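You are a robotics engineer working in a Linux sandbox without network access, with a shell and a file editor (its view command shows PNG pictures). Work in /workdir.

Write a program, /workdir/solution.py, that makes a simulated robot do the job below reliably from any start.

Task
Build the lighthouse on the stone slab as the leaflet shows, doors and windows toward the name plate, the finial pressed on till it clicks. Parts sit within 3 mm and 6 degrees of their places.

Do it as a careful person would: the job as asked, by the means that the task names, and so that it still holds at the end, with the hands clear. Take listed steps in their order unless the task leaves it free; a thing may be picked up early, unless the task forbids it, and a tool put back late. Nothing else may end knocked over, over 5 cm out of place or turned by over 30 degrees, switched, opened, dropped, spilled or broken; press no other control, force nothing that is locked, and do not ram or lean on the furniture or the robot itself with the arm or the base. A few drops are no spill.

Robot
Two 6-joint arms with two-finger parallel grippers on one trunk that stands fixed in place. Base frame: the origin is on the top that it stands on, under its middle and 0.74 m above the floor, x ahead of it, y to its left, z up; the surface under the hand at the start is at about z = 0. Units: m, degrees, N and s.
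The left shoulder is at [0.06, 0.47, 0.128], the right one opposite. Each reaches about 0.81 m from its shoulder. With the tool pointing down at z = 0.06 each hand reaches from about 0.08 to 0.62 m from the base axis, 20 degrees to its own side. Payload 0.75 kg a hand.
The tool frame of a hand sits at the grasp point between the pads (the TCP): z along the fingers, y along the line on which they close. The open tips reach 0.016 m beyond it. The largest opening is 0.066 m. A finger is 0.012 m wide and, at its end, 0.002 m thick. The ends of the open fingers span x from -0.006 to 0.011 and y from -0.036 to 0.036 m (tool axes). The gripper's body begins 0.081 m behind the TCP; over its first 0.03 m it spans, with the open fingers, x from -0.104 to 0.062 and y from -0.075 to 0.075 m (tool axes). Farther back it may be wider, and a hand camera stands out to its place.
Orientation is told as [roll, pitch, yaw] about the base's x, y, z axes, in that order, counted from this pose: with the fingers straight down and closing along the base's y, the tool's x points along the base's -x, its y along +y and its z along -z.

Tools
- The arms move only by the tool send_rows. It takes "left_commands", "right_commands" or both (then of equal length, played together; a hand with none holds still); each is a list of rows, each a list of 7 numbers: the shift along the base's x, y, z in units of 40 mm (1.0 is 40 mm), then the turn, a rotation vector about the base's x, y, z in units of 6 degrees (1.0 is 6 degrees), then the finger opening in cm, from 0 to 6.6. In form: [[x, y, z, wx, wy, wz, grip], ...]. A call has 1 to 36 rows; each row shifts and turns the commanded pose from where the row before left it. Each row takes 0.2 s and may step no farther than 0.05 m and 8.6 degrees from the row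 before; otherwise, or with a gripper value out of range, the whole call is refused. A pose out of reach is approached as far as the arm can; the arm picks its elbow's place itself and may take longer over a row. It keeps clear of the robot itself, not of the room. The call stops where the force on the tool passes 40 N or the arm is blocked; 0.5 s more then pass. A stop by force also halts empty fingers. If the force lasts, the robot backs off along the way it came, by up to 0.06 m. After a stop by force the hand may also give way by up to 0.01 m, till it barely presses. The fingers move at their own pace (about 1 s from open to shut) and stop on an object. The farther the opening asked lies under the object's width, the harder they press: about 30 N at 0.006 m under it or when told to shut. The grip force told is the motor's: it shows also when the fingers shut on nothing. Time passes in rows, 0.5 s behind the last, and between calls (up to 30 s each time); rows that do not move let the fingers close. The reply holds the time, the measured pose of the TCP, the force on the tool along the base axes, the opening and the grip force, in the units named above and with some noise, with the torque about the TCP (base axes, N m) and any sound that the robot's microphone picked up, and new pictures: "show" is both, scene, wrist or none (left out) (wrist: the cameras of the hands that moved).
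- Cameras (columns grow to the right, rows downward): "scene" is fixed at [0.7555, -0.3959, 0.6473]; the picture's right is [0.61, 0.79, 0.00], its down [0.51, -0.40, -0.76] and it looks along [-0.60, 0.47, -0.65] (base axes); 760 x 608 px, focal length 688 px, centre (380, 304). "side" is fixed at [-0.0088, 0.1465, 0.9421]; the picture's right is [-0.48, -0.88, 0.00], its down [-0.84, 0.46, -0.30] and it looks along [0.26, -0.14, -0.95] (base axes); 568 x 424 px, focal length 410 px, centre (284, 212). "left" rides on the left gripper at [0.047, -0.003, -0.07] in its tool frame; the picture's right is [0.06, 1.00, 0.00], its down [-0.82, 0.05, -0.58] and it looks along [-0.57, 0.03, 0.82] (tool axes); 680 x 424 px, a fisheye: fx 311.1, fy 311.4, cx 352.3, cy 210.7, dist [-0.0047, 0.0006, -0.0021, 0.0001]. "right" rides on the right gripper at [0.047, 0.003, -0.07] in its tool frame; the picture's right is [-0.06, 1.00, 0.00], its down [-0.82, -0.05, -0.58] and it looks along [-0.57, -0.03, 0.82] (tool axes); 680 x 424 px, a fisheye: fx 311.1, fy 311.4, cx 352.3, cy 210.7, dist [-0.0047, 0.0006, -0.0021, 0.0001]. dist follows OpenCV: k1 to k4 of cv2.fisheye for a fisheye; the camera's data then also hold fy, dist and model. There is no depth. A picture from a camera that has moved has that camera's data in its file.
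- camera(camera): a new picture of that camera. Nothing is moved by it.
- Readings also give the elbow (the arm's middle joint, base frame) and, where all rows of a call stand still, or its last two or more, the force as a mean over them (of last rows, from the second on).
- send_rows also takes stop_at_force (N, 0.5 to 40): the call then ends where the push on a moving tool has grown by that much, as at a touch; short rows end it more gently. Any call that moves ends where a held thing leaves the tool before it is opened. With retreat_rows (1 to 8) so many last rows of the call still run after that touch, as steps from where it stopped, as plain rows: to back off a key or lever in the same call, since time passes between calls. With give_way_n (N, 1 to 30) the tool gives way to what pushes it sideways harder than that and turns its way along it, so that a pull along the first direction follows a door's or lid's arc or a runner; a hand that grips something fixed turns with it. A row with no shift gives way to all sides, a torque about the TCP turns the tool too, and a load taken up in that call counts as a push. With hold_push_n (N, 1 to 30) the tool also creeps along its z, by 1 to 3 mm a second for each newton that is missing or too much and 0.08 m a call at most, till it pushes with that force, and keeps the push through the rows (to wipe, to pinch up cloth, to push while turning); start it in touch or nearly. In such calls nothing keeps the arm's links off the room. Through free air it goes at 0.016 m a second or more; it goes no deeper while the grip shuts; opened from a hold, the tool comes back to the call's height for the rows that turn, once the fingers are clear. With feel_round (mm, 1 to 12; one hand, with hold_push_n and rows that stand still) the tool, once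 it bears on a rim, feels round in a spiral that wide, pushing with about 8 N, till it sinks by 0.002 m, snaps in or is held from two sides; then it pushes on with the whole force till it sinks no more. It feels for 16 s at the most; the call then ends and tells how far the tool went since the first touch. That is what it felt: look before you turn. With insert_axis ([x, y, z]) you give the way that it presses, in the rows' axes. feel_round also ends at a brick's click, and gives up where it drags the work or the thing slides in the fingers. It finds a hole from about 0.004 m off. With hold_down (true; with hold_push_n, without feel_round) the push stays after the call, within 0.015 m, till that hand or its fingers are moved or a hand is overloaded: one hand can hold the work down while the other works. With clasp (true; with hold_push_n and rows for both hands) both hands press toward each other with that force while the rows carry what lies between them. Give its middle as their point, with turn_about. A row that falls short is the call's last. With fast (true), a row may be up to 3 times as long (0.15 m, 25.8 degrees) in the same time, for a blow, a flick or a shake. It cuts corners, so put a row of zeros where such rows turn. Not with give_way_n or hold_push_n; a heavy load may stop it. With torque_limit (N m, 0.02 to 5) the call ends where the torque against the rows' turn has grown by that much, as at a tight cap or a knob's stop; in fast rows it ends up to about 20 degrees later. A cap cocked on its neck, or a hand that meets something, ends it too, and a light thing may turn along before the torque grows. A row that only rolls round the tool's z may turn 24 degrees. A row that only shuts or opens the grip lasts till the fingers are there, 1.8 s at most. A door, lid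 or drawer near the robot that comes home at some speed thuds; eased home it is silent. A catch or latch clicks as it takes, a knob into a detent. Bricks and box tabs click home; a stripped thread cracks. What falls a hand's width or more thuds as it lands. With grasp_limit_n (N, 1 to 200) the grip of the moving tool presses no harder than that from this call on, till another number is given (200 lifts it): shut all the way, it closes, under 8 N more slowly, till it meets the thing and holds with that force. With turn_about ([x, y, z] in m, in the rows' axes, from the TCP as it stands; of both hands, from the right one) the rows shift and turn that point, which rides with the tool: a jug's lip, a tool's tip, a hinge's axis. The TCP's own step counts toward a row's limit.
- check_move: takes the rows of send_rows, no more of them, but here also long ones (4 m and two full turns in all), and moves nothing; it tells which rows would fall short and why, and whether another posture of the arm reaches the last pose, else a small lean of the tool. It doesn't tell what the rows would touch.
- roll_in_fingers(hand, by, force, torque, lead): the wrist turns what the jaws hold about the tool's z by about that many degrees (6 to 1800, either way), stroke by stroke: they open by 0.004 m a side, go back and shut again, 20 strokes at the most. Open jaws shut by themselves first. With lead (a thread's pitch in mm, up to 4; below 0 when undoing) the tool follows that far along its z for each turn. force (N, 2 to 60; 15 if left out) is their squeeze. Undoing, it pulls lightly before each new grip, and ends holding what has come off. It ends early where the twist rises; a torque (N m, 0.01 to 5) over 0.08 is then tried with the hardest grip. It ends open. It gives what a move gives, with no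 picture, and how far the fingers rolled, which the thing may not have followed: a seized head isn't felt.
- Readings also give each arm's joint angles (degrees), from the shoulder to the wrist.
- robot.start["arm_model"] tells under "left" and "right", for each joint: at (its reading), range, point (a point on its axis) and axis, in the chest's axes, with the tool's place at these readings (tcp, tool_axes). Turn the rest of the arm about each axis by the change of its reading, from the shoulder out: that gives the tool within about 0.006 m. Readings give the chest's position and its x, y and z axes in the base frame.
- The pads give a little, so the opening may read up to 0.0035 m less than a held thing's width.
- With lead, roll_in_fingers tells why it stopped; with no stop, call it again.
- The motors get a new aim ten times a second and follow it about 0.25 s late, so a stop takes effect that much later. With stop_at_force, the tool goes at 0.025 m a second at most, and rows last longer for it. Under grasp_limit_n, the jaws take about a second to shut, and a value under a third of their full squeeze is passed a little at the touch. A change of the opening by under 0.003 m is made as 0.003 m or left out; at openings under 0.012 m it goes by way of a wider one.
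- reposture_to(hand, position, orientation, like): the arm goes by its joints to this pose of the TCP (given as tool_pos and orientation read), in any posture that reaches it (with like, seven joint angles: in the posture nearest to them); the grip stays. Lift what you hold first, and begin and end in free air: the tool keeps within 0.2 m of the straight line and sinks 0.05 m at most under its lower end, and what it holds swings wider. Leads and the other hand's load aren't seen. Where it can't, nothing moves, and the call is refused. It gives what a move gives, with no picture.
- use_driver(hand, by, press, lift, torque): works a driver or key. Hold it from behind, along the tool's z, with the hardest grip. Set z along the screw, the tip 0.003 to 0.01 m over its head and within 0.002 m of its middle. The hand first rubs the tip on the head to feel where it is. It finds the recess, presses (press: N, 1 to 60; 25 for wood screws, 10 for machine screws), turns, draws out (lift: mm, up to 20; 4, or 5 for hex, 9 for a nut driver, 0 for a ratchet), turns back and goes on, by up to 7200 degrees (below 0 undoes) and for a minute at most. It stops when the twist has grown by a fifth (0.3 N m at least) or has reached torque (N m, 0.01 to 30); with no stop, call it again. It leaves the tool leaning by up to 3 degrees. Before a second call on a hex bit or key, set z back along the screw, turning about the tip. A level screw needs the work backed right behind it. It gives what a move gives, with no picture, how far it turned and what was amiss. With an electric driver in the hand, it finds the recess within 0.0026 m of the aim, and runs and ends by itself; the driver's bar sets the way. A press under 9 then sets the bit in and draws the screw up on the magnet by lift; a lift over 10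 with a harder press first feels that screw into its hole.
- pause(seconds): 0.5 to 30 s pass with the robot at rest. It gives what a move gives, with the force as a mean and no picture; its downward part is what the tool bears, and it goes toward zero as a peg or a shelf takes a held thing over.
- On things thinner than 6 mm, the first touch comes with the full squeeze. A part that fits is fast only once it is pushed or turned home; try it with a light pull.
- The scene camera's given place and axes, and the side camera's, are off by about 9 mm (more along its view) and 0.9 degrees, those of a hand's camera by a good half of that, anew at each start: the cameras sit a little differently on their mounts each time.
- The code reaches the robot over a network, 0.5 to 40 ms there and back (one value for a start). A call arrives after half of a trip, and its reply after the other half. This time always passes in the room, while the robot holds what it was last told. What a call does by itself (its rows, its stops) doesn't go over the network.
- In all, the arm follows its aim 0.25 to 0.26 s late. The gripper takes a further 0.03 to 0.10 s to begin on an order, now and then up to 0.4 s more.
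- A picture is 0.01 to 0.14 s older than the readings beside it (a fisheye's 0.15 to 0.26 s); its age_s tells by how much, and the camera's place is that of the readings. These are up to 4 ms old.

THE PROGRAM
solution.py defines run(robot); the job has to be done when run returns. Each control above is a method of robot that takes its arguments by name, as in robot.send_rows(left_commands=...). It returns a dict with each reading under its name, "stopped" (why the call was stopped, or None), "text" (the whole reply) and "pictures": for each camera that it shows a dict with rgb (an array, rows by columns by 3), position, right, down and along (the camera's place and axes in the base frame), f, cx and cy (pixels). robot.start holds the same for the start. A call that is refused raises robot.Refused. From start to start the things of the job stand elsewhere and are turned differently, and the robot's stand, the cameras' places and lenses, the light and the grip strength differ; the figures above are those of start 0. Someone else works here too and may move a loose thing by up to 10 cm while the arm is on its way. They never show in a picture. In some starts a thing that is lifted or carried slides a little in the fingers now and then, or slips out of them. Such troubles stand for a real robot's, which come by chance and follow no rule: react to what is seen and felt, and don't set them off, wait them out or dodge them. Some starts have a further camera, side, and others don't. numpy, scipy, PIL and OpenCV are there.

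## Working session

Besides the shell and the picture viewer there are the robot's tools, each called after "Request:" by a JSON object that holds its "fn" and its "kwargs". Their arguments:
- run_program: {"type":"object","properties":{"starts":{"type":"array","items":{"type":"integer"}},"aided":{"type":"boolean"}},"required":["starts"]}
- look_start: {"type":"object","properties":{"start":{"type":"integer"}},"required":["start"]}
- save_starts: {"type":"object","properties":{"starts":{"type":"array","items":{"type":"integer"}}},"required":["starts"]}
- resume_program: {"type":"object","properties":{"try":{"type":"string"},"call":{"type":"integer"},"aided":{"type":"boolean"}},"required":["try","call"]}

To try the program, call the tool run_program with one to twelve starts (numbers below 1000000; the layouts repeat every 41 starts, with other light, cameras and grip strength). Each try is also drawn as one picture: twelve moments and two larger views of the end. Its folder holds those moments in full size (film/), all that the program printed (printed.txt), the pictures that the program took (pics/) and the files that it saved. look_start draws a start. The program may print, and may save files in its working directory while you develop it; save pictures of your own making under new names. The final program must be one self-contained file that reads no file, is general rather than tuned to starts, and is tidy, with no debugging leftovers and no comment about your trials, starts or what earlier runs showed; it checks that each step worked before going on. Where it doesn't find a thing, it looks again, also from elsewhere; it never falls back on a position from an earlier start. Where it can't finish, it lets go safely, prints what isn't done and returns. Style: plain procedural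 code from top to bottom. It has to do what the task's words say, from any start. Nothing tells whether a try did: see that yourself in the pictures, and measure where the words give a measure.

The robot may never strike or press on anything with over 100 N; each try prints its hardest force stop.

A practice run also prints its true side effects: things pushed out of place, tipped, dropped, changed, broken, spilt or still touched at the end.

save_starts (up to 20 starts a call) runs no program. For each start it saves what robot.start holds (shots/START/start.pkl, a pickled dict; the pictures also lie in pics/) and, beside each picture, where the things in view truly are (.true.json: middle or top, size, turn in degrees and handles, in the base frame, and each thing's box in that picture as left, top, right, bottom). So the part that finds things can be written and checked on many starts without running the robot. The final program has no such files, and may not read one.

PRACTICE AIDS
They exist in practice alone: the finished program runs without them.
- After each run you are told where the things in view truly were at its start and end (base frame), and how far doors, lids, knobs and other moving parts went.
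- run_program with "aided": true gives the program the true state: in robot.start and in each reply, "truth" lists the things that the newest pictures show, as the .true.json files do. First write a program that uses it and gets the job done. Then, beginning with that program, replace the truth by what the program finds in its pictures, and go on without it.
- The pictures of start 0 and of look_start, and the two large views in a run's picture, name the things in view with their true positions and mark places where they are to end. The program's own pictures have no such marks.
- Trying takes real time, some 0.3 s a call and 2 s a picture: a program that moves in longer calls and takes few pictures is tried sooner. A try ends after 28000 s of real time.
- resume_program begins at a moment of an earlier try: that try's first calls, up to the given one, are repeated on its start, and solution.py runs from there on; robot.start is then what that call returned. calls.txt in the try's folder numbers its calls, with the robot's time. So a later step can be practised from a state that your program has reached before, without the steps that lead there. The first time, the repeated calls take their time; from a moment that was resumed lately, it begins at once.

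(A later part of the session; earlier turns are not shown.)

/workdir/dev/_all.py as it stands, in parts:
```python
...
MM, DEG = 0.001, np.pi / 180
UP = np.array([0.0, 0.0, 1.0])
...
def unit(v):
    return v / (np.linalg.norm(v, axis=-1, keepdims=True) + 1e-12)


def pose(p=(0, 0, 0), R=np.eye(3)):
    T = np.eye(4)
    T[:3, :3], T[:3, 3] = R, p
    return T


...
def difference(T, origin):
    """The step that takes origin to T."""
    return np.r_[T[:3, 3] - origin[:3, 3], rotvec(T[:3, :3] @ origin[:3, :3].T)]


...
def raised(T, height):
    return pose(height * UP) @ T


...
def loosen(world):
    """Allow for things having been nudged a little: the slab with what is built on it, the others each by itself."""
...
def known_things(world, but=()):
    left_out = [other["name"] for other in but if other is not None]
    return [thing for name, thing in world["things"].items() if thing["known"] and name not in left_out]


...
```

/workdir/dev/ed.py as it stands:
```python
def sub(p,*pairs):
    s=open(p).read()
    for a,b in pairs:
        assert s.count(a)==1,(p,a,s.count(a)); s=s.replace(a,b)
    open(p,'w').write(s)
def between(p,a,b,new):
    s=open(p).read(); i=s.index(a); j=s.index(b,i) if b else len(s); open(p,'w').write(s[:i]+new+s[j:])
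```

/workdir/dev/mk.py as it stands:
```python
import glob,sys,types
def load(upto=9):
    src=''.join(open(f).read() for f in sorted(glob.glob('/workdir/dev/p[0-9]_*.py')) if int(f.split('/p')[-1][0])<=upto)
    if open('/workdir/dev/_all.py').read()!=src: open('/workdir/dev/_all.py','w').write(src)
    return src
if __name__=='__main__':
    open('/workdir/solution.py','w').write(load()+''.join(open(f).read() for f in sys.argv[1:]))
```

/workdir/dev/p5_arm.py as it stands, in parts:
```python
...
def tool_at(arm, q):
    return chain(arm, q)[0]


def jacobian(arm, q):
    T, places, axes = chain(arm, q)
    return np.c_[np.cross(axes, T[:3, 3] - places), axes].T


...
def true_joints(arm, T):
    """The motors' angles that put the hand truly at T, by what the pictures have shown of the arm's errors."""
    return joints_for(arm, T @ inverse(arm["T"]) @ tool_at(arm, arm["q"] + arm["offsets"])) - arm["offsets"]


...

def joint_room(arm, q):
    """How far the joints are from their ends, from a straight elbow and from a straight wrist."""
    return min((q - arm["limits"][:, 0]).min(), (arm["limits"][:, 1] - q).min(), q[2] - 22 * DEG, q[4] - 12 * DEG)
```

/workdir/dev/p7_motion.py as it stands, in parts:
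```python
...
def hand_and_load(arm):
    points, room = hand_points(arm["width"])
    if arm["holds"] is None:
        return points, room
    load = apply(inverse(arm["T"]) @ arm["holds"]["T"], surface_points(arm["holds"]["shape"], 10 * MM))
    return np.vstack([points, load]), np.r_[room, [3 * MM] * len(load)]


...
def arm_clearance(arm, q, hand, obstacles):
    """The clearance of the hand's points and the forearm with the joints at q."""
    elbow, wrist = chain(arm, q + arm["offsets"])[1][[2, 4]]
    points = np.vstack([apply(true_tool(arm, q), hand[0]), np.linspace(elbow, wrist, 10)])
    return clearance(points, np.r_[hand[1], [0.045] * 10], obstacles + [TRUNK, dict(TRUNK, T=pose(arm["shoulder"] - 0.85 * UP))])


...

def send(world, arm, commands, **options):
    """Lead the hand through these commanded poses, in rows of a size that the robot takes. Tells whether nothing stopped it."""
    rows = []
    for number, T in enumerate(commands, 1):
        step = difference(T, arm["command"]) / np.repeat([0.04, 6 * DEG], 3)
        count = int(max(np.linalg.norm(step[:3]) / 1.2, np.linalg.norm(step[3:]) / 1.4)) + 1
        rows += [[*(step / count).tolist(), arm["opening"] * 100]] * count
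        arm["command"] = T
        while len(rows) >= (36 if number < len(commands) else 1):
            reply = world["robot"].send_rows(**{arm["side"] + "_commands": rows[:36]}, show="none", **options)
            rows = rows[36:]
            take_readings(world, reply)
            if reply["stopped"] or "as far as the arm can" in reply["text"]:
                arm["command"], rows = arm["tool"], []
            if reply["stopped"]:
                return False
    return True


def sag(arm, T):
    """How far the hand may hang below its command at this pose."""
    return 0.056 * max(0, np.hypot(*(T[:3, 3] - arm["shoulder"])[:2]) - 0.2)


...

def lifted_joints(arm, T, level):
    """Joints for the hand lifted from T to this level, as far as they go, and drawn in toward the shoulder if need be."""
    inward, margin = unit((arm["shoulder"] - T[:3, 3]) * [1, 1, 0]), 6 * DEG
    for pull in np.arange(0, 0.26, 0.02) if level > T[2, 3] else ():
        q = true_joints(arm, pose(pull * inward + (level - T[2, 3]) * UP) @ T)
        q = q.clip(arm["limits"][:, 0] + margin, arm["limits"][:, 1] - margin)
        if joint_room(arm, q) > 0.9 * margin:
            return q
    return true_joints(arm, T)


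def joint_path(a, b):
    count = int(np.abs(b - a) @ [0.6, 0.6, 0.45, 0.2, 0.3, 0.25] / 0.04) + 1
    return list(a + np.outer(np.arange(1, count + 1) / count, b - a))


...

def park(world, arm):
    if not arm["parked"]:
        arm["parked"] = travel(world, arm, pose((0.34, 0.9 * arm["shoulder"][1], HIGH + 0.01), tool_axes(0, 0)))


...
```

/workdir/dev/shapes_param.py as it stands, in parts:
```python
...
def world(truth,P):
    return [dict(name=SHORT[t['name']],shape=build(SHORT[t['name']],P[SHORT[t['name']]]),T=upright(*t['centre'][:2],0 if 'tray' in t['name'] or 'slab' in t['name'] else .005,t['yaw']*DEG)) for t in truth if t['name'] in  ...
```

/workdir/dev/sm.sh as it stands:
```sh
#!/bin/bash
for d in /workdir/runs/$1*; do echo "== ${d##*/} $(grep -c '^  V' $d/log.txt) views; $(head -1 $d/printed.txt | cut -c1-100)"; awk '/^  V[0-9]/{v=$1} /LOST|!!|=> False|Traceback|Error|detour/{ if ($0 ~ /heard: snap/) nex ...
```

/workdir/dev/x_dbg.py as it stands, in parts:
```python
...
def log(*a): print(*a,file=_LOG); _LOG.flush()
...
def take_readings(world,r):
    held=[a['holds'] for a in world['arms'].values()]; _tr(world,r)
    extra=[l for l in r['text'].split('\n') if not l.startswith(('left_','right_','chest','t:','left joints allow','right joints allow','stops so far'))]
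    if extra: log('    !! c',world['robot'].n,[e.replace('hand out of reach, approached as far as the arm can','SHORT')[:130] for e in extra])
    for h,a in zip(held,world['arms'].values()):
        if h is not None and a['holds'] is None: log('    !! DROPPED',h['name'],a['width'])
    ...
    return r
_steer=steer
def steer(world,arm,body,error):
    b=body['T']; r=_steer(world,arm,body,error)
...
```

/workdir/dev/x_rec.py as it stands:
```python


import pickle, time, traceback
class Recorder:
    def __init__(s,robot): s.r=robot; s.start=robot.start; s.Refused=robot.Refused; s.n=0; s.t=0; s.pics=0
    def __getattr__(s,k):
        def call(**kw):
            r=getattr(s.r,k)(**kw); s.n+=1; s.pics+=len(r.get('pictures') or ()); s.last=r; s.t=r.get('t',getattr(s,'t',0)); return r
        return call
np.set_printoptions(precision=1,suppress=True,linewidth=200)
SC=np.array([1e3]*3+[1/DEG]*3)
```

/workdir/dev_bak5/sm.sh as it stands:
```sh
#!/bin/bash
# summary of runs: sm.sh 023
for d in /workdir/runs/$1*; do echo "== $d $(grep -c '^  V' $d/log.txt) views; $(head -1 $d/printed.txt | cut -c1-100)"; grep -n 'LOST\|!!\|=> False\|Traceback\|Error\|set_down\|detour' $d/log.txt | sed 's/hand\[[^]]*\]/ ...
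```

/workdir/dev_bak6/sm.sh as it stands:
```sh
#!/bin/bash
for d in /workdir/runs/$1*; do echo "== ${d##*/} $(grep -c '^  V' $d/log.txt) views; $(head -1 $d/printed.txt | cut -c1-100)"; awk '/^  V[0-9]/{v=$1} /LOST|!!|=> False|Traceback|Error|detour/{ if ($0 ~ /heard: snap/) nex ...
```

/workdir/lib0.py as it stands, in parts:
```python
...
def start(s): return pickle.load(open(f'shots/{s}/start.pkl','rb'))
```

```bash
cd /workdir/dev && python3 - <<'E'
from ed import *
between('p7_motion.py','def send(','def sag(','''def send(world, arm, commands, **options):
    """Lead the hand through these commanded poses, in rows of a size that the robot takes. Tells whether all rows ran."""
    rows = []
    for T in commands:
        step = difference(T, arm["command"]) / np.repeat([0.04, 6 * DEG], 3)
        count = int(max(np.linalg.norm(step[:3]) / 1.2, np.linalg.norm(step[3:]) / 1.4)) + 1
        rows += [[*(step / count).tolist(), arm["opening"] * 100]] * count
        arm["command"] = T
    for first in range(0, len(rows), 36):
        reply = world["robot"].send_rows(**{arm["side"] + "_commands": rows[first:first + 36]}, show="none", **options)
        take_readings(world, reply)
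        arm["bumped"] = bool(reply["stopped"])
        if arm["bumped"] or "as far as the arm can" in reply["text"]:
            arm["command"] = arm["tool"]
            return False
    return True


''')
between('p7_motion.py','def joint_path(','def park(','''def joint_path(stations):
    path = []
    for a, b in zip(stations, stations[1:]):
        count = int(np.abs(b - a) @ [0.6, 0.6, 0.45, 0.2, 0.3, 0.25] / 0.04) + 1
        path += list(a + np.outer(np.arange(1, count + 1) / count, b - a))
    return path


def route(arm, start, goal, hand, obstacles):
    """The lowest way between two poses in free air that keeps the hand clear of everything: by how much it is too narrow,
    and the joint angles along it."""
    first, last = true_joints(arm, start), true_joints(arm, goal)
    wanted, best = min(22 * MM, *[arm_clearance(arm, q, hand, obstacles) - 3 * MM for q in (first, last)]), None
    for level in np.arange(min(start[2, 3], goal[2, 3], 0.4), 0.42, 0.03):
        rise, fall = lifted_joints(arm, start, level), lifted_joints(arm, goal, level)
        path = joint_path([first, rise, rise, fall, fall, last])
        room = min(arm_clearance(arm, q, hand, obstacles) for q in path)
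        if best is None or room > best[0] + MM:
            best = room, path
        if room >= wanted:
            break
    return min(wanted, 8 * MM) - best[0], best[1]


def propped(arm, q):
    """The command that makes up for the sag in this posture, without stretching the arm much further."""
    J, rise = jacobian(arm, q), np.r_[sag(arm, tool_at(arm, q)) * UP, 0, 0, 0]
    return tool_at(arm, within_limits(arm, q + J.T @ np.linalg.solve(J @ J.T + 0.002 * np.eye(6), rise), 3 * DEG))


def travel(world, arm, goal):
    """Move the hand and its load to a pose in free air, unless there is no way. Tells whether it got there."""
    loosen(world)
    for _ in range(3):
        lack, path = route(arm, arm["T"], goal, hand_and_load(arm), known_things(world, [arm["holds"]]))
        if lack > 15 * MM:
            return False
        arm["parked"] = False
        if send(world, arm, [propped(arm, q) for q in path]) or arm["bumped"]:
            break
    error = (arm["T"] - goal)[:3, 3]
    if error[2] > 12 * MM and np.hypot(*error[:2]) < 20 * MM and not arm["bumped"]:
        send(world, arm, [raised(arm["command"], 4 * MM - error[2])])
    return np.linalg.norm((goal - arm["T"])[:3, 3]) < 30 * MM


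''')
between('p7_motion.py','def lifted_joints(','def joint_path(','''def lifted_joints(arm, T, level):
    """Joints for the hand lifted from T to this level, as far as they go, and drawn in toward the shoulder if need be."""
    inward = unit((arm["shoulder"] - T[:3, 3]) * [1, 1, 0])
    for pull in np.arange(0, 0.26, 0.02) if level > T[2, 3] else ():
        q = within_limits(arm, true_joints(arm, pose(pull * inward + (level - T[2, 3]) * UP) @ T), 7 * DEG)
        if joint_room(arm, q) > 5 * DEG:
            return q
    return true_joints(arm, T)


''')
sub('p5_arm.py',('def joint_room(','''def within_limits(arm, q, margin):
    return q.clip(arm["limits"][:, 0] + margin, arm["limits"][:, 1] - margin)


def joint_room('''))
sub('x_dbg.py',("_steer=steer\n","""_route=route
def route(*a):
    r=_route(*a)
    if r[0]>0: log('    !! NARROW',_W.get('stage'),round(r[0]*1e3,1))
    return r
_steer=steer
"""))
E
cd /workdir && python3 dev/mk.py dev/x_rec.py dev/x_dbg.py && python3 -c "import solution"
```

```text
(no output)
```

Request:
{"fn": "run_program", "kwargs": {"starts": [4,12,1013,2014,3028,4021,5019,6020], "aided": true}}

```text
start 4: the program ran to its end; ended at 1170 s after 753 calls; force stops 0; side effects: none; picture: runs/027_start4/film.png
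truly, at the start (base frame, m): stone slab middle [0.311, 0.053, 0.023], turned 83.0 degrees; door drum middle [0.375, 0.361, 0.027], turned -90.0 degrees; wide red drum middle [0.271, 0.265, 0.027], turned -90.0 degrees; window drum middle [0.27, 0.36, 0.027], turned -90.0 degrees; narrow red drum middle [0.376, 0.266, 0.027], turned -90.0 degrees; black gallery middle [0.394, -0.111, 0.017], turned -90.0 degrees; yellow lamp middle [0.354, -0.173, 0.019], turned -128.0 degrees; clear lantern middle [0.397, -0.229, 0.023], turned -90.0 degrees; green dome middle [0.327, -0.109, 0.022], turned -90.0 degrees; white cottage middle [0.256, -0.139, 0.021], turned -179.0 degrees; red roof middle [0.264, -0.214, 0.021], turned -90.0 degrees; orange life ring middle [0.332, -0.229, 0.01], turned -90.0 degrees; brass finial middle [0.245, -0.08, 0.012], turned 159.0 degrees; tower tray middle [0.326, 0.31, 0.008], turned -90.0 degrees; lantern tray middle [0.332, -0.169, 0.008], turned -90.0 degrees; lighthouse leaflet middle [0.586, 0.096, 0.133], turned -86.0 degrees
truly, at the end (base frame, m): stone slab middle [0.311, 0.053, 0.023], turned 83.0 degrees; door drum middle [0.299, 0.017, 0.046], turned 83.0 degrees; wide red drum middle [0.299, 0.017, 0.082], turned -86.0 degrees; window drum middle [0.299, 0.017, 0.118], turned 83.0 degrees; narrow red drum middle [0.299, 0.017, 0.154], turned -85.0 degrees; black gallery middle [0.3, 0.017, 0.18], turned -119.0 degrees; yellow lamp middle [0.3, 0.018, 0.195], turned -125.0 degrees; clear lantern middle [0.3, 0.018, 0.199], turned -90.0 degrees; green dome middle [0.3, 0.018, 0.227], turned -104.0 degrees; white cottage middle [0.295, 0.101, 0.04], turned 83.0 degrees; red roof middle [0.294, 0.101, 0.065], turned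 -97.0 degrees; orange life ring middle [0.353, 0.097, 0.029], turned -76.0 degrees; brass finial middle [0.299, 0.018, 0.248], turned 179.0 degrees; tower tray middle [0.326, 0.31, 0.008], turned -90.0 degrees; toy boat middle [0.25, 0.6, 0.018], turned -20.0 degrees; lantern tray middle [0.328, -0.168, 0.008], turned -89.0 degrees
Not done: finial
calls/pics 101 cpu 306

start 12: the program ran to its end; ended at 1140 s after 652 calls; force stops 0; side effects: none; picture: runs/027_start12/film.png
truly, at the start (base frame, m): stone slab middle [0.446, -0.016, 0.023], turned 11.0 degrees; door drum middle [0.387, -0.281, 0.027], turned 87.0 degrees; wide red drum middle [0.497, -0.192, 0.027], turned 87.0 degrees; window drum middle [0.492, -0.287, 0.027], turned 87.0 degrees; narrow red drum middle [0.392, -0.187, 0.027], turned 87.0 degrees; black gallery middle [0.371, 0.15, 0.017], turned 94.0 degrees; yellow lamp middle [0.359, 0.212, 0.019], turned 94.0 degrees; clear lantern middle [0.36, 0.267, 0.023], turned 94.0 degrees; green dome middle [0.438, 0.153, 0.022], turned 94.0 degrees; white cottage middle [0.5, 0.167, 0.021], turned 94.0 degrees; red roof middle [0.493, 0.262, 0.021], turned 94.0 degrees; orange life ring middle [0.425, 0.272, 0.01], turned 94.0 degrees; brass finial middle [0.4, 0.212, 0.012], turned 14.0 degrees; lantern tray middle [0.429, 0.212, 0.008], turned 94.0 degrees; lighthouse leaflet middle [0.178, 0.021, 0.133], turned 91.0 degrees; tower tray middle [0.44, -0.234, 0.008], turned 87.0 degrees
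truly, at the end (base frame, m): stone slab middle [0.446, -0.016, 0.023], turned 11.0 degrees; door drum middle [0.387, -0.281, 0.027], turned 87.0 degrees; wide red drum middle [0.497, -0.192, 0.027], turned 87.0 degrees; window drum middle [0.492, -0.287, 0.027], turned 87.0 degrees; narrow red drum middle [0.392, -0.187, 0.027], turned 87.0 degrees; black gallery middle [0.371, 0.15, 0.017], turned 94.0 degrees; yellow lamp middle [0.359, 0.212, 0.019], turned 94.0 degrees; clear lantern middle [0.36, 0.267, 0.023], turned 94.0 degrees; green dome middle [0.438, 0.152, 0.022], turned 94.0 degrees; white cottage middle [0.497, 0.163, 0.021], turned 91.0 degrees; red roof middle [0.483, 0.233, 0.021], turned 94.0 degrees; orange life ring middle [0.425, 0.272, 0.01], turned 94.0 degrees; brass finial middle [0.401, 0.209, 0.012], turned -63.0 degrees; toy boat middle [0.5, -0.55, 0.018], turned 160.0 degrees; tower tray middle [0.44, -0.234, 0.008], turned 87.0 degrees; lantern tray middle [0.429, 0.212, 0.008], turned 94.0 degrees
Not done: cottage, roof, life ring, door drum, wide red drum, window drum, narrow red drum, gallery, lamp, lantern, dome, finial
calls/pics 97 cpu 303

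start 1013: the program ran to its end; ended at 1096 s after 737 calls; force stops 0; side effects: none; picture: runs/027_start1013/film.png
truly, at the start (base frame, m): stone slab middle [0.332, 0.043, 0.023], turned -177.0 degrees; door drum middle [0.364, 0.319, 0.027], turned -97.0 degrees; wide red drum middle [0.248, 0.238, 0.027], turned -97.0 degrees; window drum middle [0.26, 0.332, 0.027], turned -97.0 degrees; narrow red drum middle [0.352, 0.225, 0.027], turned -97.0 degrees; black gallery middle [0.39, -0.132, 0.017], turned -93.0 degrees; yellow lamp middle [0.395, -0.196, 0.019], turned -93.0 degrees; clear lantern middle [0.387, -0.25, 0.023], turned -93.0 degrees; green dome middle [0.324, -0.126, 0.022], turned -93.0 degrees; white cottage middle [0.26, -0.133, 0.021], turned -93.0 degrees; red roof middle [0.255, -0.228, 0.021], turned -93.0 degrees; orange life ring middle [0.322, -0.247, 0.01], turned -93.0 degrees; brass finial middle [0.33, -0.199, 0.012], turned -121.0 degrees; lantern tray middle [0.325, -0.187, 0.008], turned -93.0 degrees; tower tray middle [0.308, 0.276, 0.008], turned -97.0 degrees; lighthouse leaflet middle [0.562, -0.005, 0.133], turned -92.0 degrees
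truly, at the end (base frame, m): stone slab middle [0.332, 0.043, 0.023], turned -177.0 degrees; door drum middle [0.37, 0.036, 0.046], turned -178.0 degrees; wide red drum middle [0.37, 0.036, 0.082], turned -101.0 degrees; window drum middle [0.37, 0.036, 0.118], turned -178.0 degrees; narrow red drum middle [0.37, 0.035, 0.154], turned -101.0 degrees; black gallery middle [0.369, 0.035, 0.18], turned -168.0 degrees; yellow lamp middle [0.369, 0.035, 0.195], turned -27.0 degrees; clear lantern middle [0.369, 0.035, 0.199], turned -99.0 degrees; green dome middle [0.369, 0.035, 0.227], turned -117.0 degrees; white cottage middle [0.289, 0.019, 0.04], turned -177.0 degrees; red roof middle [0.289, 0.02, 0.065], turned -177.0 degrees; orange life ring middle [0.283, 0.076, 0.029], turned -157.0 degrees; brass finial middle [0.369, 0.034, 0.248], turned -115.0 degrees; tower tray middle [0.308, 0.276, 0.008], turned -97.0 degrees; toy boat middle [0.25, 0.6, 0.018], turned -20.0 degrees; lantern tray middle [0.325, -0.187, 0.008], turned -93.0 degrees
Not done: finial
calls/pics 106 cpu 270

start 2014: the program ran to its end; ended at 1127 s after 735 calls; force stops 0; side effects: none; picture: runs/027_start2014/film.png
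truly, at the start (base frame, m): stone slab middle [0.289, 0.059, 0.023], turned 176.0 degrees; door drum middle [0.357, 0.341, 0.027], turned -97.0 degrees; wide red drum middle [0.241, 0.26, 0.027], turned -97.0 degrees; window drum middle [0.253, 0.354, 0.027], turned -97.0 degrees; narrow red drum middle [0.345, 0.247, 0.027], turned -97.0 degrees; black gallery middle [0.381, -0.126, 0.017], turned -88.0 degrees; yellow lamp middle [0.391, -0.189, 0.019], turned -88.0 degrees; clear lantern middle [0.388, -0.244, 0.023], turned -88.0 degrees; green dome middle [0.314, -0.126, 0.022], turned -88.0 degrees; white cottage middle [0.251, -0.138, 0.021], turned -88.0 degrees; red roof middle [0.254, -0.233, 0.021], turned -88.0 degrees; orange life ring middle [0.323, -0.246, 0.01], turned -88.0 degrees; brass finial middle [0.326, -0.186, 0.016], turned -88.0 degrees; lantern tray middle [0.321, -0.186, 0.008], turned -88.0 degrees; tower tray middle [0.301, 0.297, 0.008], turned -97.0 degrees; lighthouse leaflet middle [0.593, 0.074, 0.133], turned -88.0 degrees
truly, at the end (base frame, m): stone slab middle [0.289, 0.059, 0.023], turned 176.0 degrees; door drum middle [0.325, 0.048, 0.046], turned 176.0 degrees; wide red drum middle [0.326, 0.048, 0.082], turned -97.0 degrees; window drum middle [0.326, 0.048, 0.118], turned 176.0 degrees; narrow red drum middle [0.326, 0.048, 0.154], turned -96.0 degrees; black gallery middle [0.325, 0.047, 0.18], turned -152.0 degrees; yellow lamp middle [0.325, 0.047, 0.195], turned 2.0 degrees; clear lantern middle [0.325, 0.047, 0.199], turned -83.0 degrees; green dome middle [0.326, 0.046, 0.227], turned -84.0 degrees; white cottage middle [0.242, 0.041, 0.04], turned 176.0 degrees; red roof middle [0.241, 0.041, 0.065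], turned -4.0 degrees; orange life ring middle [0.243, 0.099, 0.029], turned -81.0 degrees; brass finial middle [0.326, 0.046, 0.247], turned -108.0 degrees; tower tray middle [0.301, 0.297, 0.008], turned -97.0 degrees; toy boat middle [0.25, 0.6, 0.018], turned -20.0 degrees; lantern tray middle [0.321, -0.186, 0.008], turned -88.0 degrees
The lighthouse is built and the finial has clicked.
calls/pics 98 cpu 241

start 3028: the program ran to its end; ended at 1211 s after 756 calls; force stops 0; side effects: none; picture: runs/027_start3028/film.png
truly, at the start (base frame, m): stone slab middle [0.332, 0.046, 0.023], turned 0.0 degrees; door drum middle [0.341, 0.361, 0.027], turned -85.0 degrees; wide red drum middle [0.245, 0.257, 0.027], turned -85.0 degrees; window drum middle [0.237, 0.352, 0.027], turned -85.0 degrees; narrow red drum middle [0.349, 0.266, 0.027], turned -85.0 degrees; black gallery middle [0.38, -0.114, 0.017], turned -88.0 degrees; yellow lamp middle [0.365, -0.17, 0.019], turned 165.0 degrees; clear lantern middle [0.387, -0.232, 0.023], turned -88.0 degrees; green dome middle [0.313, -0.114, 0.022], turned -88.0 degrees; white cottage middle [0.25, -0.126, 0.021], turned -88.0 degrees; red roof middle [0.254, -0.221, 0.021], turned -88.0 degrees; orange life ring middle [0.322, -0.234, 0.01], turned -88.0 degrees; brass finial middle [0.325, -0.174, 0.016], turned -88.0 degrees; lantern tray middle [0.32, -0.174, 0.008], turned -88.0 degrees; tower tray middle [0.296, 0.307, 0.008], turned -85.0 degrees; lighthouse leaflet middle [0.595, 0.076, 0.133], turned -93.0 degrees
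truly, at the end (base frame, m): stone slab middle [0.332, 0.046, 0.023], turned 0.0 degrees; door drum middle [0.295, 0.053, 0.046], turned 1.0 degrees; wide red drum middle [0.295, 0.053, 0.082], turned -99.0 degrees; window drum middle [0.295, 0.053, 0.118], turned -1.0 degrees; narrow red drum middle [0.295, 0.053, 0.154], turned -95.0 degrees; black gallery middle [0.294, 0.053, 0.18], turned -127.0 degrees; yellow lamp middle [0.294, 0.052, 0.195], turned 133.0 degrees; clear lantern middle [0.294, 0.052, 0.199], turned -93.0 degrees; green dome middle [0.293, 0.052, 0.227], turned -90.0 degrees; white cottage middle [0.378, 0.068, 0.04], turned 0.0 degrees; red roof middle [0.378, 0.068, 0.065], turned 0.0 degrees; orange life ring middle [0.38, 0.009, 0.029], turned -142.0 degrees; brass finial middle [0.293, 0.052, 0.247], turned -100.0 degrees; tower tray middle [0.296, 0.307, 0.008], turned -85.0 degrees; toy boat middle [0.25, 0.6, 0.018], turned -20.0 degrees; lantern tray middle [0.32, -0.174, 0.008], turned -88.0 degrees
The lighthouse is built and the finial has clicked.
calls/pics 103 cpu 280

start 4021: the program ran to its end; ended at 1080 s after 671 calls; force stops 0; side effects: none; picture: runs/027_start4021/film.png
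truly, at the start (base frame, m): stone slab middle [0.287, 0.062, 0.023], turned 142.0 degrees; door drum middle [0.312, 0.358, 0.027], turned -86.0 degrees; wide red drum middle [0.214, 0.256, 0.027], turned -86.0 degrees; window drum middle [0.208, 0.351, 0.027], turned -86.0 degrees; narrow red drum middle [0.319, 0.264, 0.027], turned -86.0 degrees; black gallery middle [0.341, -0.118, 0.017], turned -92.0 degrees; yellow lamp middle [0.346, -0.182, 0.019], turned -92.0 degrees; clear lantern middle [0.339, -0.237, 0.023], turned -92.0 degrees; green dome middle [0.274, -0.114, 0.022], turned -92.0 degrees; white cottage middle [0.211, -0.121, 0.021], turned -92.0 degrees; red roof middle [0.207, -0.216, 0.021], turned -92.0 degrees; orange life ring middle [0.274, -0.234, 0.01], turned -92.0 degrees; brass finial middle [0.282, -0.174, 0.016], turned -92.0 degrees; lantern tray middle [0.277, -0.174, 0.008], turned -92.0 degrees; lighthouse leaflet middle [0.533, 0.003, 0.133], turned -91.0 degrees; tower tray middle [0.266, 0.305, 0.008], turned -86.0 degrees
truly, at the end (base frame, m): stone slab middle [0.287, 0.062, 0.023], turned 142.0 degrees; door drum middle [0.312, 0.033, 0.046], turned 142.0 degrees; wide red drum middle [0.312, 0.033, 0.082], turned -83.0 degrees; window drum middle [0.313, 0.033, 0.118], turned 142.0 degrees; narrow red drum middle [0.313, 0.033, 0.154], turned -90.0 degrees; black gallery middle [0.313, 0.033, 0.18], turned -125.0 degrees; yellow lamp middle [0.313, 0.033, 0.195], turned -12.0 degrees; clear lantern middle [0.313, 0.032, 0.199], turned -104.0 degrees; green dome middle [0.313, 0.032, 0.227], turned -88.0 degrees; white cottage middle [0.238, 0.072, 0.04], turned 143.0 degrees; red roof middle [0.239, 0.071, 0.065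], turned -37.0 degrees; orange life ring middle [0.271, 0.12, 0.029], turned -33.0 degrees; brass finial middle [0.313, 0.032, 0.247], turned -103.0 degrees; tower tray middle [0.266, 0.305, 0.008], turned -86.0 degrees; toy boat middle [0.2, 0.6, 0.018], turned -20.0 degrees; lantern tray middle [0.277, -0.174, 0.008], turned -92.0 degrees
The lighthouse is built and the finial has clicked.
calls/pics 99 cpu 233

start 5019: the program ran to its end; ended at 1257 s after 809 calls; force stops 0; side effects: none; picture: runs/027_start5019/film.png
truly, at the start (base frame, m): stone slab middle [0.351, 0.066, 0.023], turned -93.0 degrees; door drum middle [0.365, 0.349, 0.027], turned -98.0 degrees; wide red drum middle [0.248, 0.27, 0.027], turned -98.0 degrees; window drum middle [0.261, 0.364, 0.027], turned -98.0 degrees; narrow red drum middle [0.352, 0.255, 0.027], turned -98.0 degrees; black gallery middle [0.392, -0.112, 0.017], turned -90.0 degrees; yellow lamp middle [0.329, -0.055, 0.014], turned 22.0 degrees; clear lantern middle [0.395, -0.23, 0.023], turned -90.0 degrees; green dome middle [0.325, -0.11, 0.022], turned -90.0 degrees; white cottage middle [0.253, -0.111, 0.021], turned -118.0 degrees; red roof middle [0.262, -0.215, 0.021], turned -90.0 degrees; orange life ring middle [0.33, -0.23, 0.01], turned -90.0 degrees; brass finial middle [0.324, -0.184, 0.012], turned -120.0 degrees; lantern tray middle [0.33, -0.17, 0.008], turned -90.0 degrees; tower tray middle [0.309, 0.307, 0.008], turned -98.0 degrees; lighthouse leaflet middle [0.588, 0.05, 0.133], turned -83.0 degrees
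truly, at the end (base frame, m): stone slab middle [0.351, 0.066, 0.023], turned -93.0 degrees; door drum middle [0.36, 0.102, 0.046], turned -92.0 degrees; wide red drum middle [0.36, 0.102, 0.082], turned -102.0 degrees; window drum middle [0.36, 0.102, 0.118], turned -91.0 degrees; narrow red drum middle [0.36, 0.102, 0.154], turned -105.0 degrees; black gallery middle [0.36, 0.101, 0.18], turned -171.0 degrees; yellow lamp middle [0.36, 0.101, 0.195], turned 5.0 degrees; clear lantern middle [0.36, 0.101, 0.199], turned -99.0 degrees; green dome middle [0.36, 0.101, 0.227], turned -87.0 degrees; white cottage middle [0.371, 0.02, 0.04], turned -93.0 degrees; red roof middle [0.371, 0.02, 0.065], turned -93.0 degrees; orange life ring middle [0.313, 0.02, 0.029], turned -75.0 degrees; brass finial middle [0.36, 0.101, 0.247], turned -68.0 degrees; tower tray middle [0.309, 0.307, 0.008], turned -98.0 degrees; toy boat middle [0.25, 0.6, 0.018], turned -20.0 degrees; lantern tray middle [0.329, -0.172, 0.008], turned -90.0 degrees
The lighthouse is built and the finial has clicked.
calls/pics 118 cpu 269

start 6020: the program ran to its end; ended at 976 s after 651 calls; force stops 0; side effects: none; picture: runs/027_start6020/film.png
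truly, at the start (base frame, m): stone slab middle [0.287, 0.074, 0.023], turned -93.0 degrees; door drum middle [0.321, 0.369, 0.027], turned -86.0 degrees; wide red drum middle [0.223, 0.266, 0.027], turned -86.0 degrees; window drum middle [0.216, 0.361, 0.027], turned -86.0 degrees; narrow red drum middle [0.328, 0.274, 0.027], turned -86.0 degrees; black gallery middle [0.331, -0.118, 0.017], turned -88.0 degrees; yellow lamp middle [0.238, -0.056, 0.014], turned -18.0 degrees; clear lantern middle [0.338, -0.236, 0.023], turned -88.0 degrees; green dome middle [0.264, -0.118, 0.022], turned -88.0 degrees; white cottage middle [0.201, -0.13, 0.021], turned -88.0 degrees; red roof middle [0.204, -0.225, 0.021], turned -88.0 degrees; orange life ring middle [0.273, -0.238, 0.01], turned -88.0 degrees; brass finial middle [0.276, -0.178, 0.016], turned -88.0 degrees; lantern tray middle [0.271, -0.178, 0.008], turned -88.0 degrees; lighthouse leaflet middle [0.513, 0.043, 0.133], turned -91.0 degrees; tower tray middle [0.274, 0.315, 0.008], turned -86.0 degrees
truly, at the end (base frame, m): stone slab middle [0.287, 0.074, 0.023], turned -93.0 degrees; door drum middle [0.297, 0.11, 0.046], turned -94.0 degrees; wide red drum middle [0.297, 0.11, 0.082], turned -83.0 degrees; window drum middle [0.296, 0.11, 0.118], turned -92.0 degrees; narrow red drum middle [0.296, 0.11, 0.154], turned -89.0 degrees; black gallery middle [0.296, 0.11, 0.18], turned -83.0 degrees; yellow lamp middle [0.296, 0.11, 0.195], turned -14.0 degrees; clear lantern middle [0.296, 0.111, 0.199], turned -104.0 degrees; green dome middle [0.295, 0.111, 0.227], turned -89.0 degrees; white cottage middle [0.306, 0.027, 0.04], turned -93.0 degrees; red roof middle [0.306, 0.027, 0.065], turned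 -93.0 degrees; orange life ring middle [0.248, 0.028, 0.029], turned -88.0 degrees; brass finial middle [0.295, 0.111, 0.247], turned -87.0 degrees; tower tray middle [0.274, 0.315, 0.008], turned -86.0 degrees; toy boat middle [0.2, 0.6, 0.018], turned -20.0 degrees; lantern tray middle [0.271, -0.178, 0.008], turned -88.0 degrees
The lighthouse is built and the finial has clicked.
calls/pics 96 cpu 222
```

```bash
cd /workdir; dev/sm.sh 027 170 12; tail -25 runs/027_start4/log.txt | cut -c1-200
```

```text
== 027_start1013 106 views; Not done: finial
V37  !! c 264 ['stopped in row 1 (left hand): the held thing left the tool; the commanded pose is now the measured one']
V38 LOST wide red drum'] 2.6s
V38  !! DROPPED wide red drum 0.0
V39  fit_in wide red drum => False w0.0 q[-65. 39. 63. 31. 68. -69.] 0.9s
V43  !! c 290 ['stopped in row 4 (left hand): the held thing left the tool; the commanded pose is now the measured one']
V43  !! DROPPED wide red drum 0.024
V105  press_home finial => False 0.1s
== 027_start12 97 views; Not done: cottage, roof, life ring, door drum, wide red drum, window drum, narrow red drum, gallery,
  !! c 2 ['right SHORT: row 2 (row 2: joint 5 at its end (1 is at the shoulder); short by 0.024 m and 0.0 degrees)']
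V9  !! MOVED roof [493. 262. 21.] [483. 233. 21.] tilt 0 since V 9
V10  detour_for cottage => ('left', np.float64(5.97), 'tilt', 30) 2.0s
V19  detour_for cottage => ('left', np.float64(5.98), 'tilt', 30) 3.3s
V28  detour_for cottage => ('left', np.float64(5.97), 'tilt', 30) 3.3s
V37  detour_for cottage => ('left', np.float64(5.97), 'tilt', 30) 3.0s
V46  detour_for cottage => ('left', np.float64(5.97), 'tilt', 30) 2.6s
V55  detour_for cottage => ('left', np.float64(5.97), 'tilt', 30) 3.3s
V64  detour_for cottage => ('left', np.float64(5.97), 'tilt', 30) 2.6s
V73  detour_for cottage => ('left', np.float64(5.97), 'tilt', 30) 3.1s
V82  detour_for cottage => ('left', np.float64(5.97), 'tilt', 30) 2.8s
V91  detour_for cottage => ('left', np.float64(5.97), 'tilt', 30) 3.3s
== 027_start2014 98 views; The lighthouse is built and the finial has clicked.
V33  !! MOVED wide red drum [241. 260. 27.] [328. 307. 27.] tilt 0 since V 33
V34  close_on wide red drum => False 2.7s
V85  close_on finial => False 3.7s
== 027_start3028 103 views; The lighthouse is built and the finial has clicked.
V78  !! SLID lantern [ 0. 0.5 -3.5 0.8 0.2 -0. ]
V90  close_on finial => False 3.5s
== 027_start4 101 views; Not done: finial
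V88  detour_for finial => ('right', np.float64(5.32), 'tilt', 20) 50.1s
V90  !! MOVED lantern tray [ 332. -169. 8.] [ 328. -168. 8.] tilt 0 since V 90
V100  press_home finial => False 0.1s
== 027_start4021 99 views; The lighthouse is built and the finial has clicked.
V86  close_on finial => False 3.8s
== 027_start5019 118 views; The lighthouse is built and the finial has clicked.
  !! c 2 ['right SHORT: row 2 (row 2: joint 5 at its end (1 is at the shoulder); short by 0.021 m and 0.0 degrees)']
V14  !! c 101 ['stopped in row 1 (right hand): the held thing left the tool; the commanded pose is now the measured one']
V15 LOST roof'] 2.4s
V15  !! DROPPED roof 0.0
V16  fit_in roof => False w0.0 q[ 67. 53. 42. -32. 77. 74.] 1.0s
V21  !! c 131 ['stopped in row 14 (right hand): the held thing left the tool; the commanded pose is now the measured one']
V21  !! DROPPED roof 0.032
V21  travel roof => False w32.0 q[ 67. 21. 96. -38. 58. 85.] 0.1s
V21  fit_in roof => False w32.0 q[ 67. 21. 96. -38. 58. 85.] 0.1s
V21  !! MOVED dome [ 324. -110. 22.] [ 331. -102. 22.] tilt 0 since V 21
V25  !! SLID roof [ 2.8 -0.8 2.9 0.3 -14.1 -0.4]
V110  !! SLID finial [-0.1 1.9 0.2 9. 0.6 -0. ]
== 027_start6020 96 views; The lighthouse is built and the finial has clicked.
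  !! c 2 ['right SHORT: row 2 (row 2: joint 5 at its end (1 is at the shoulder); short by 0.008 m and 0.0 degrees)']
V83  close_on finial => False 2.7s
      s [-0.5  0.4 -1.5  0.   0.   0. ] -> [ 0.   0.3  0.1  0.1 -0.1 -0. ] F [0.2 2.2 1.6] 
      s [-0.6  0.2 -1.5  0.   0.   0. ] -> [-0.2 -0.7 -2.8 -0.1  0.1 -0.1] F [-0.3  1.9  2.9] 
      s [-0.4  0.6 -0.4  0.   0.   0. ] -> [-0.1  0.  -0.   0.   0.   0. ] F [0.5 2.3 2.1] 
      s [-0.3  0.6 -0.4  0.   0.   0. ] -> [-0.3  0.2  0.1  0.   0.  -0. ] F [ 0.6 -1.5  0.2] 
      s [-0.2  0.5 -1.5  0.   0.   0. ] -> [-0.3  0.4  0.4  0.3 -0.  -0.1] F [0.2 0.5 1.9] 
      s [ 0.   0.3 -1.5  0.   0.   0. ] -> [-0.   0.7 -1.8 -0.1  0.1 -0.1] F [-0.2 -0.3  2. ] 
      s [ 0.  -0.1 -1.5  0.   0.   0. ] -> [-0.4  0.6 -0.5  0.1 -0.   0.2] F [0.5 0.6 2.9] 
      s [ 0.3 -0.5 -0.4  0.   0.   0. ] -> [ 0.3 -0.3 -1.6 -0.  -0.   0. ] F [0.1 1.6 2.5] 
      s [ 0.1 -0.3 -0.4  0.   0.   0. ] -> [ 0.   0.1 -0.3 -0.  -0.  -0.1] F [-0.3 -0.4  2.3] 
      s [ 0.1 -0.4 -0.4  0.   0.   0. ] -> [-0.1 -0.2 -0.4 -0.  -0.   0.1] F [-0.4  1.2  3.3] 
      s [ 0.2 -0.2 -1.5  0.   0.   0. ] -> [ 0.4  0.1 -0.5  0.1 -0.2  0.1] F [-0.4  2.1  3.3] 
      s [-0.1 -0.3 -1.5  0.   0.   0. ] -> [ 0.2 -1.  -2.8 -0.1  0.  -0.1] F [-0.5  1.8  2.1] 
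      s [-0.1  0.2 -2.5  0.   0.   0. ] -> [-0.5 -0.1 -2.   0.1  0.2 -0.1] F [-0.2  0.3  2.1] 
      s [ 0.   0.2 -1.4  0.   0.   0. ] -> [ 0.5  0.2 -0.3  0.  -0.3  0.1] F [0.3 3.7 6.2] 
      s [-0.1  0.1 -1.1  0.   0.   0. ] -> [ 0.1  0.4  0.   0.2 -0.1  0.1] F [0.2 1.1 5.9] 
      s [-0.1 -0.  -1.1  0.   0.   0. ] -> [ 0.1 -0.  -0.1  0.2 -0.2  0. ] F [0.3 4.  7.2] 
      s [-0.2  0.  -1.   0.   0.   0. ] -> [ 0.   0.3  0.   0.2 -0.1 -0. ] F [-0.5  0.9  6.4] 
      s [-0.2 -0.1 -1.1  0.   0.   0. ] -> [-0.   0.1  0.   0.1 -0.  -0. ] F [0.1 1.9 6.5] 
  V99 r t1152 c746 hand[-0.   0.   0.1  0.  -0.   0. ] part[ 0.6  0.3  0.1  1.6 -3.1 -0. ] 0.32/65 base 0.54/167 REL[ 1.4  1.3  0.7  3.1 -3.8 -0. ] err[ 8.5 -2.7 -0.3] tilt1  1.2s
  fit_in finial => True w13.6 q[ 77.  21.  80. -59.  48.  75.] 3.5s
  V100 r t1158 c751 hand[-0.  -0.1 -0.1  0.  -0.   0. ] part[ 0.3  0.2  0.1 -0.   0.  -0. ] 0.56/66 base 0.68/89 REL[ 0.5  0.3  0.1 -0.   0.   0. ] err[ 8.5 -2.9 -0.9] tilt0  0.2s
  see_on_seat finial => None w65.6 q[ 80.  18.  77. -53.  55.  67.] 0.5s
  carry finial => True  13.0s
  press_home finial => False  0.1s
  travel finial => True w65.6 q[  9.   1.  71.   1. 110.   9.] 0.2s
```

```bash
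cd /workdir && grep -v "^      s " runs/027_start12/log.txt | awk '/^  V6 /{g=1} /^  V22 /{f=1} g&&!f' | cut -c1-220
```

```text
  V6 l t127 c35 hand[-0.5 -1.7 -0.5  0.2  0.1 -0.1]  1.2s
  look_at None => None  1.4s
  travel None => True w66.0 q[-28.  53.  37.   1.  91. 108.] 0.1s
  V7 l t138 c40 hand[-1.3  0.1 -0.4 -0.2 -0.  -0.1]  1.2s
  look_at None => None  1.3s
  travel None => True w66.0 q[-46.  32.  78.  15.  62. -55.] 0.1s
  V8 l t150 c44 hand[ 0.6  1.1  0.2 -0.1  0.1 -0.1]  1.4s
  look_at None => None  1.6s
  travel None => True w66.0 q[ -49.   56.   37.   17.   91. -103.] 0.1s
  V9 l t160 c48 hand[ 0.6  0.2 -0.3  0.1 -0.  -0. ]  1.0s
  look_at None => None  1.1s
  travel None => True w66.0 q[-22.  36.  72. -14.  68.  70.] 0.1s
    adopt roof 0.00>0.61 [482.9 231.8  20.5] up1.0 err[-0.1 -1.2 -0.5] tilt0
    !! MOVED roof [493. 262.  21.] [483. 233.  21.] tilt 0 since V 9
  V10 l t173 c52 hand[-0.3  0.8  0.2 -0.1 -0.   0.2]  3.3s
  look_at None => None  3.5s
  detour_for cottage => ('left', np.float64(5.97), 'tilt', 30)  2.0s
PLAN cottage left 6.0 pick 30 place 30 w40 open45 to [500.1 160.1   5. ]
  travel cottage => True w66.0 q[-24.  39.  72. -30.  59.  77.] 0.0s
  V11 l t182 c56 hand[-0.1 -0.   0.3 -0.1  0.   0.1] part[ 0.  0. -0. -0. -0.  0.] 0.64/243 base 0.51/364 err[-0.3 -1.5 -0.3] tilt0 yaw-0  3.5s
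  V12 l t190 c62 hand[ 0.1  0.3  0.   0.  -0.1  0. ] part[ 0.2  0.2 -0.  -0.  -0.   0.1] 0.58/297 base 0.52/271 err[-0.1 -1.3 -0.3] tilt0 yaw-0  1.2s
  close_on cottage => True  4.9s
  V13 l t196 c68 hand[-0.   0.  -0.1  0.  -0.  -0. ] part[ 0.3 -0.9 -0.4 -0.9 -0.4 -0.1] 0.45/376 base 0.57/221 err[ 0.1 -1.4 -0.5] tilt2 yaw-0  3.0s
  travel cottage => True w39.4 q[-26.  42.  65. -28.  65.  75.] 0.0s
  V14 l t202 c71 hand[-0.1 -0.   0.1 -0.   0.  -0. ] part[-0.1 -0.1  0.1 -0.  -0.  -0. ] 0.43/376 base 0.53/117 err[-0.3 -1.5 -0.7] tilt2 yaw0  2.8s
  V15 l t216 c84 hand[ 0.3 -0.1  0.1 -0.1 -0.   0. ] part[-1.2  1.1 -0.1 -0.  -0.   0.6] 0.59/286 base 0.52/413 err[-0.  -0.8 -0. ] tilt0 yaw-0  3.9s
  set_down cottage => None w66.0 q[-25.  42.  68. -28.  63.  77.] 7.0s
  carry cottage => True  17.3s
  travel cottage => True w66.0 q[-29.  57.  32.   2.  94. 111.] 0.1s
  V16 l t227 c88 hand[ 0.   0.2 -0.4  0.1 -0.1 -0.1] part[ 0.2 -0.1 -0.   0.   0.   0. ] 0.61/275 base 0.59/296 err[ 0.2 -0.9 -0.1] tilt0 yaw-0  0.9s
  look_at cottage => None  1.0s
  travel cottage => True w66.0 q[-46.  31.  79.  14.  61. -51.] 0.1s
  V17 l t240 c92 hand[ 0.6  1.1 -0.  -0.   0.1  0. ] part[-0.2 -0.2 -0.   0.   0.  -0. ] 0.63/185 base 0.52/238 err[-0.  -1.1 -0.1] tilt0 yaw-0  1.9s
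  look_at cottage => None  2.0s
  travel cottage => True w66.0 q[ -50.   55.   40.   17.   89. -100.] 0.1s
  V18 l t250 c96 hand[ 0.3 -0.2 -0.   0.1 -0.2  0.1] part[ 0.3  0.3  0.   0.  -0.   0.1] 0.65/212 base 0.66/116 err[ 0.3 -0.8 -0.1] tilt0 yaw-0  1.7s
  look_at cottage => None  1.9s
  travel cottage => True w66.0 q[-22.  37.  70. -14.  70.  72.] 0.1s
  V19 l t263 c100 hand[-0.3  0.3 -0.2  0.1 -0.1 -0. ] part[-0.3 -0.   0.  -0.   0.   0. ] 0.63/183 base 0.55/402 err[ 0.  -0.8 -0.1] tilt0 yaw-0  2.5s
  look_at cottage => None  2.8s
  detour_for cottage => ('left', np.float64(5.98), 'tilt', 30)  3.3s
PLAN cottage left 6.0 pick 30 place 30 w40 open45 to [500.6 160.1   5.2]
  travel cottage => True w66.0 q[-24.  41.  69. -30.  62.  79.] 0.0s
  V20 l t273 c104 hand[-0.1  0.1  0.5  0.  -0.   0. ] part[ 0.1 -0.1 -0.  -0.   0.  -0. ] 0.64/254 base 0.52/391 err[ 0.1 -1.  -0.1] tilt0 yaw-0  3.8s
  V21 l t282 c111 hand[ 0.2  0.2 -0.  -0.  -0.   0. ] part[ 0.  -0.1 -0.  -0.  -0.  -0. ] 0.57/312 base 0.52/300 err[ 0.1 -1.  -0.1] tilt0 yaw-0  1.2s
  close_on cottage => True  5.4s
```

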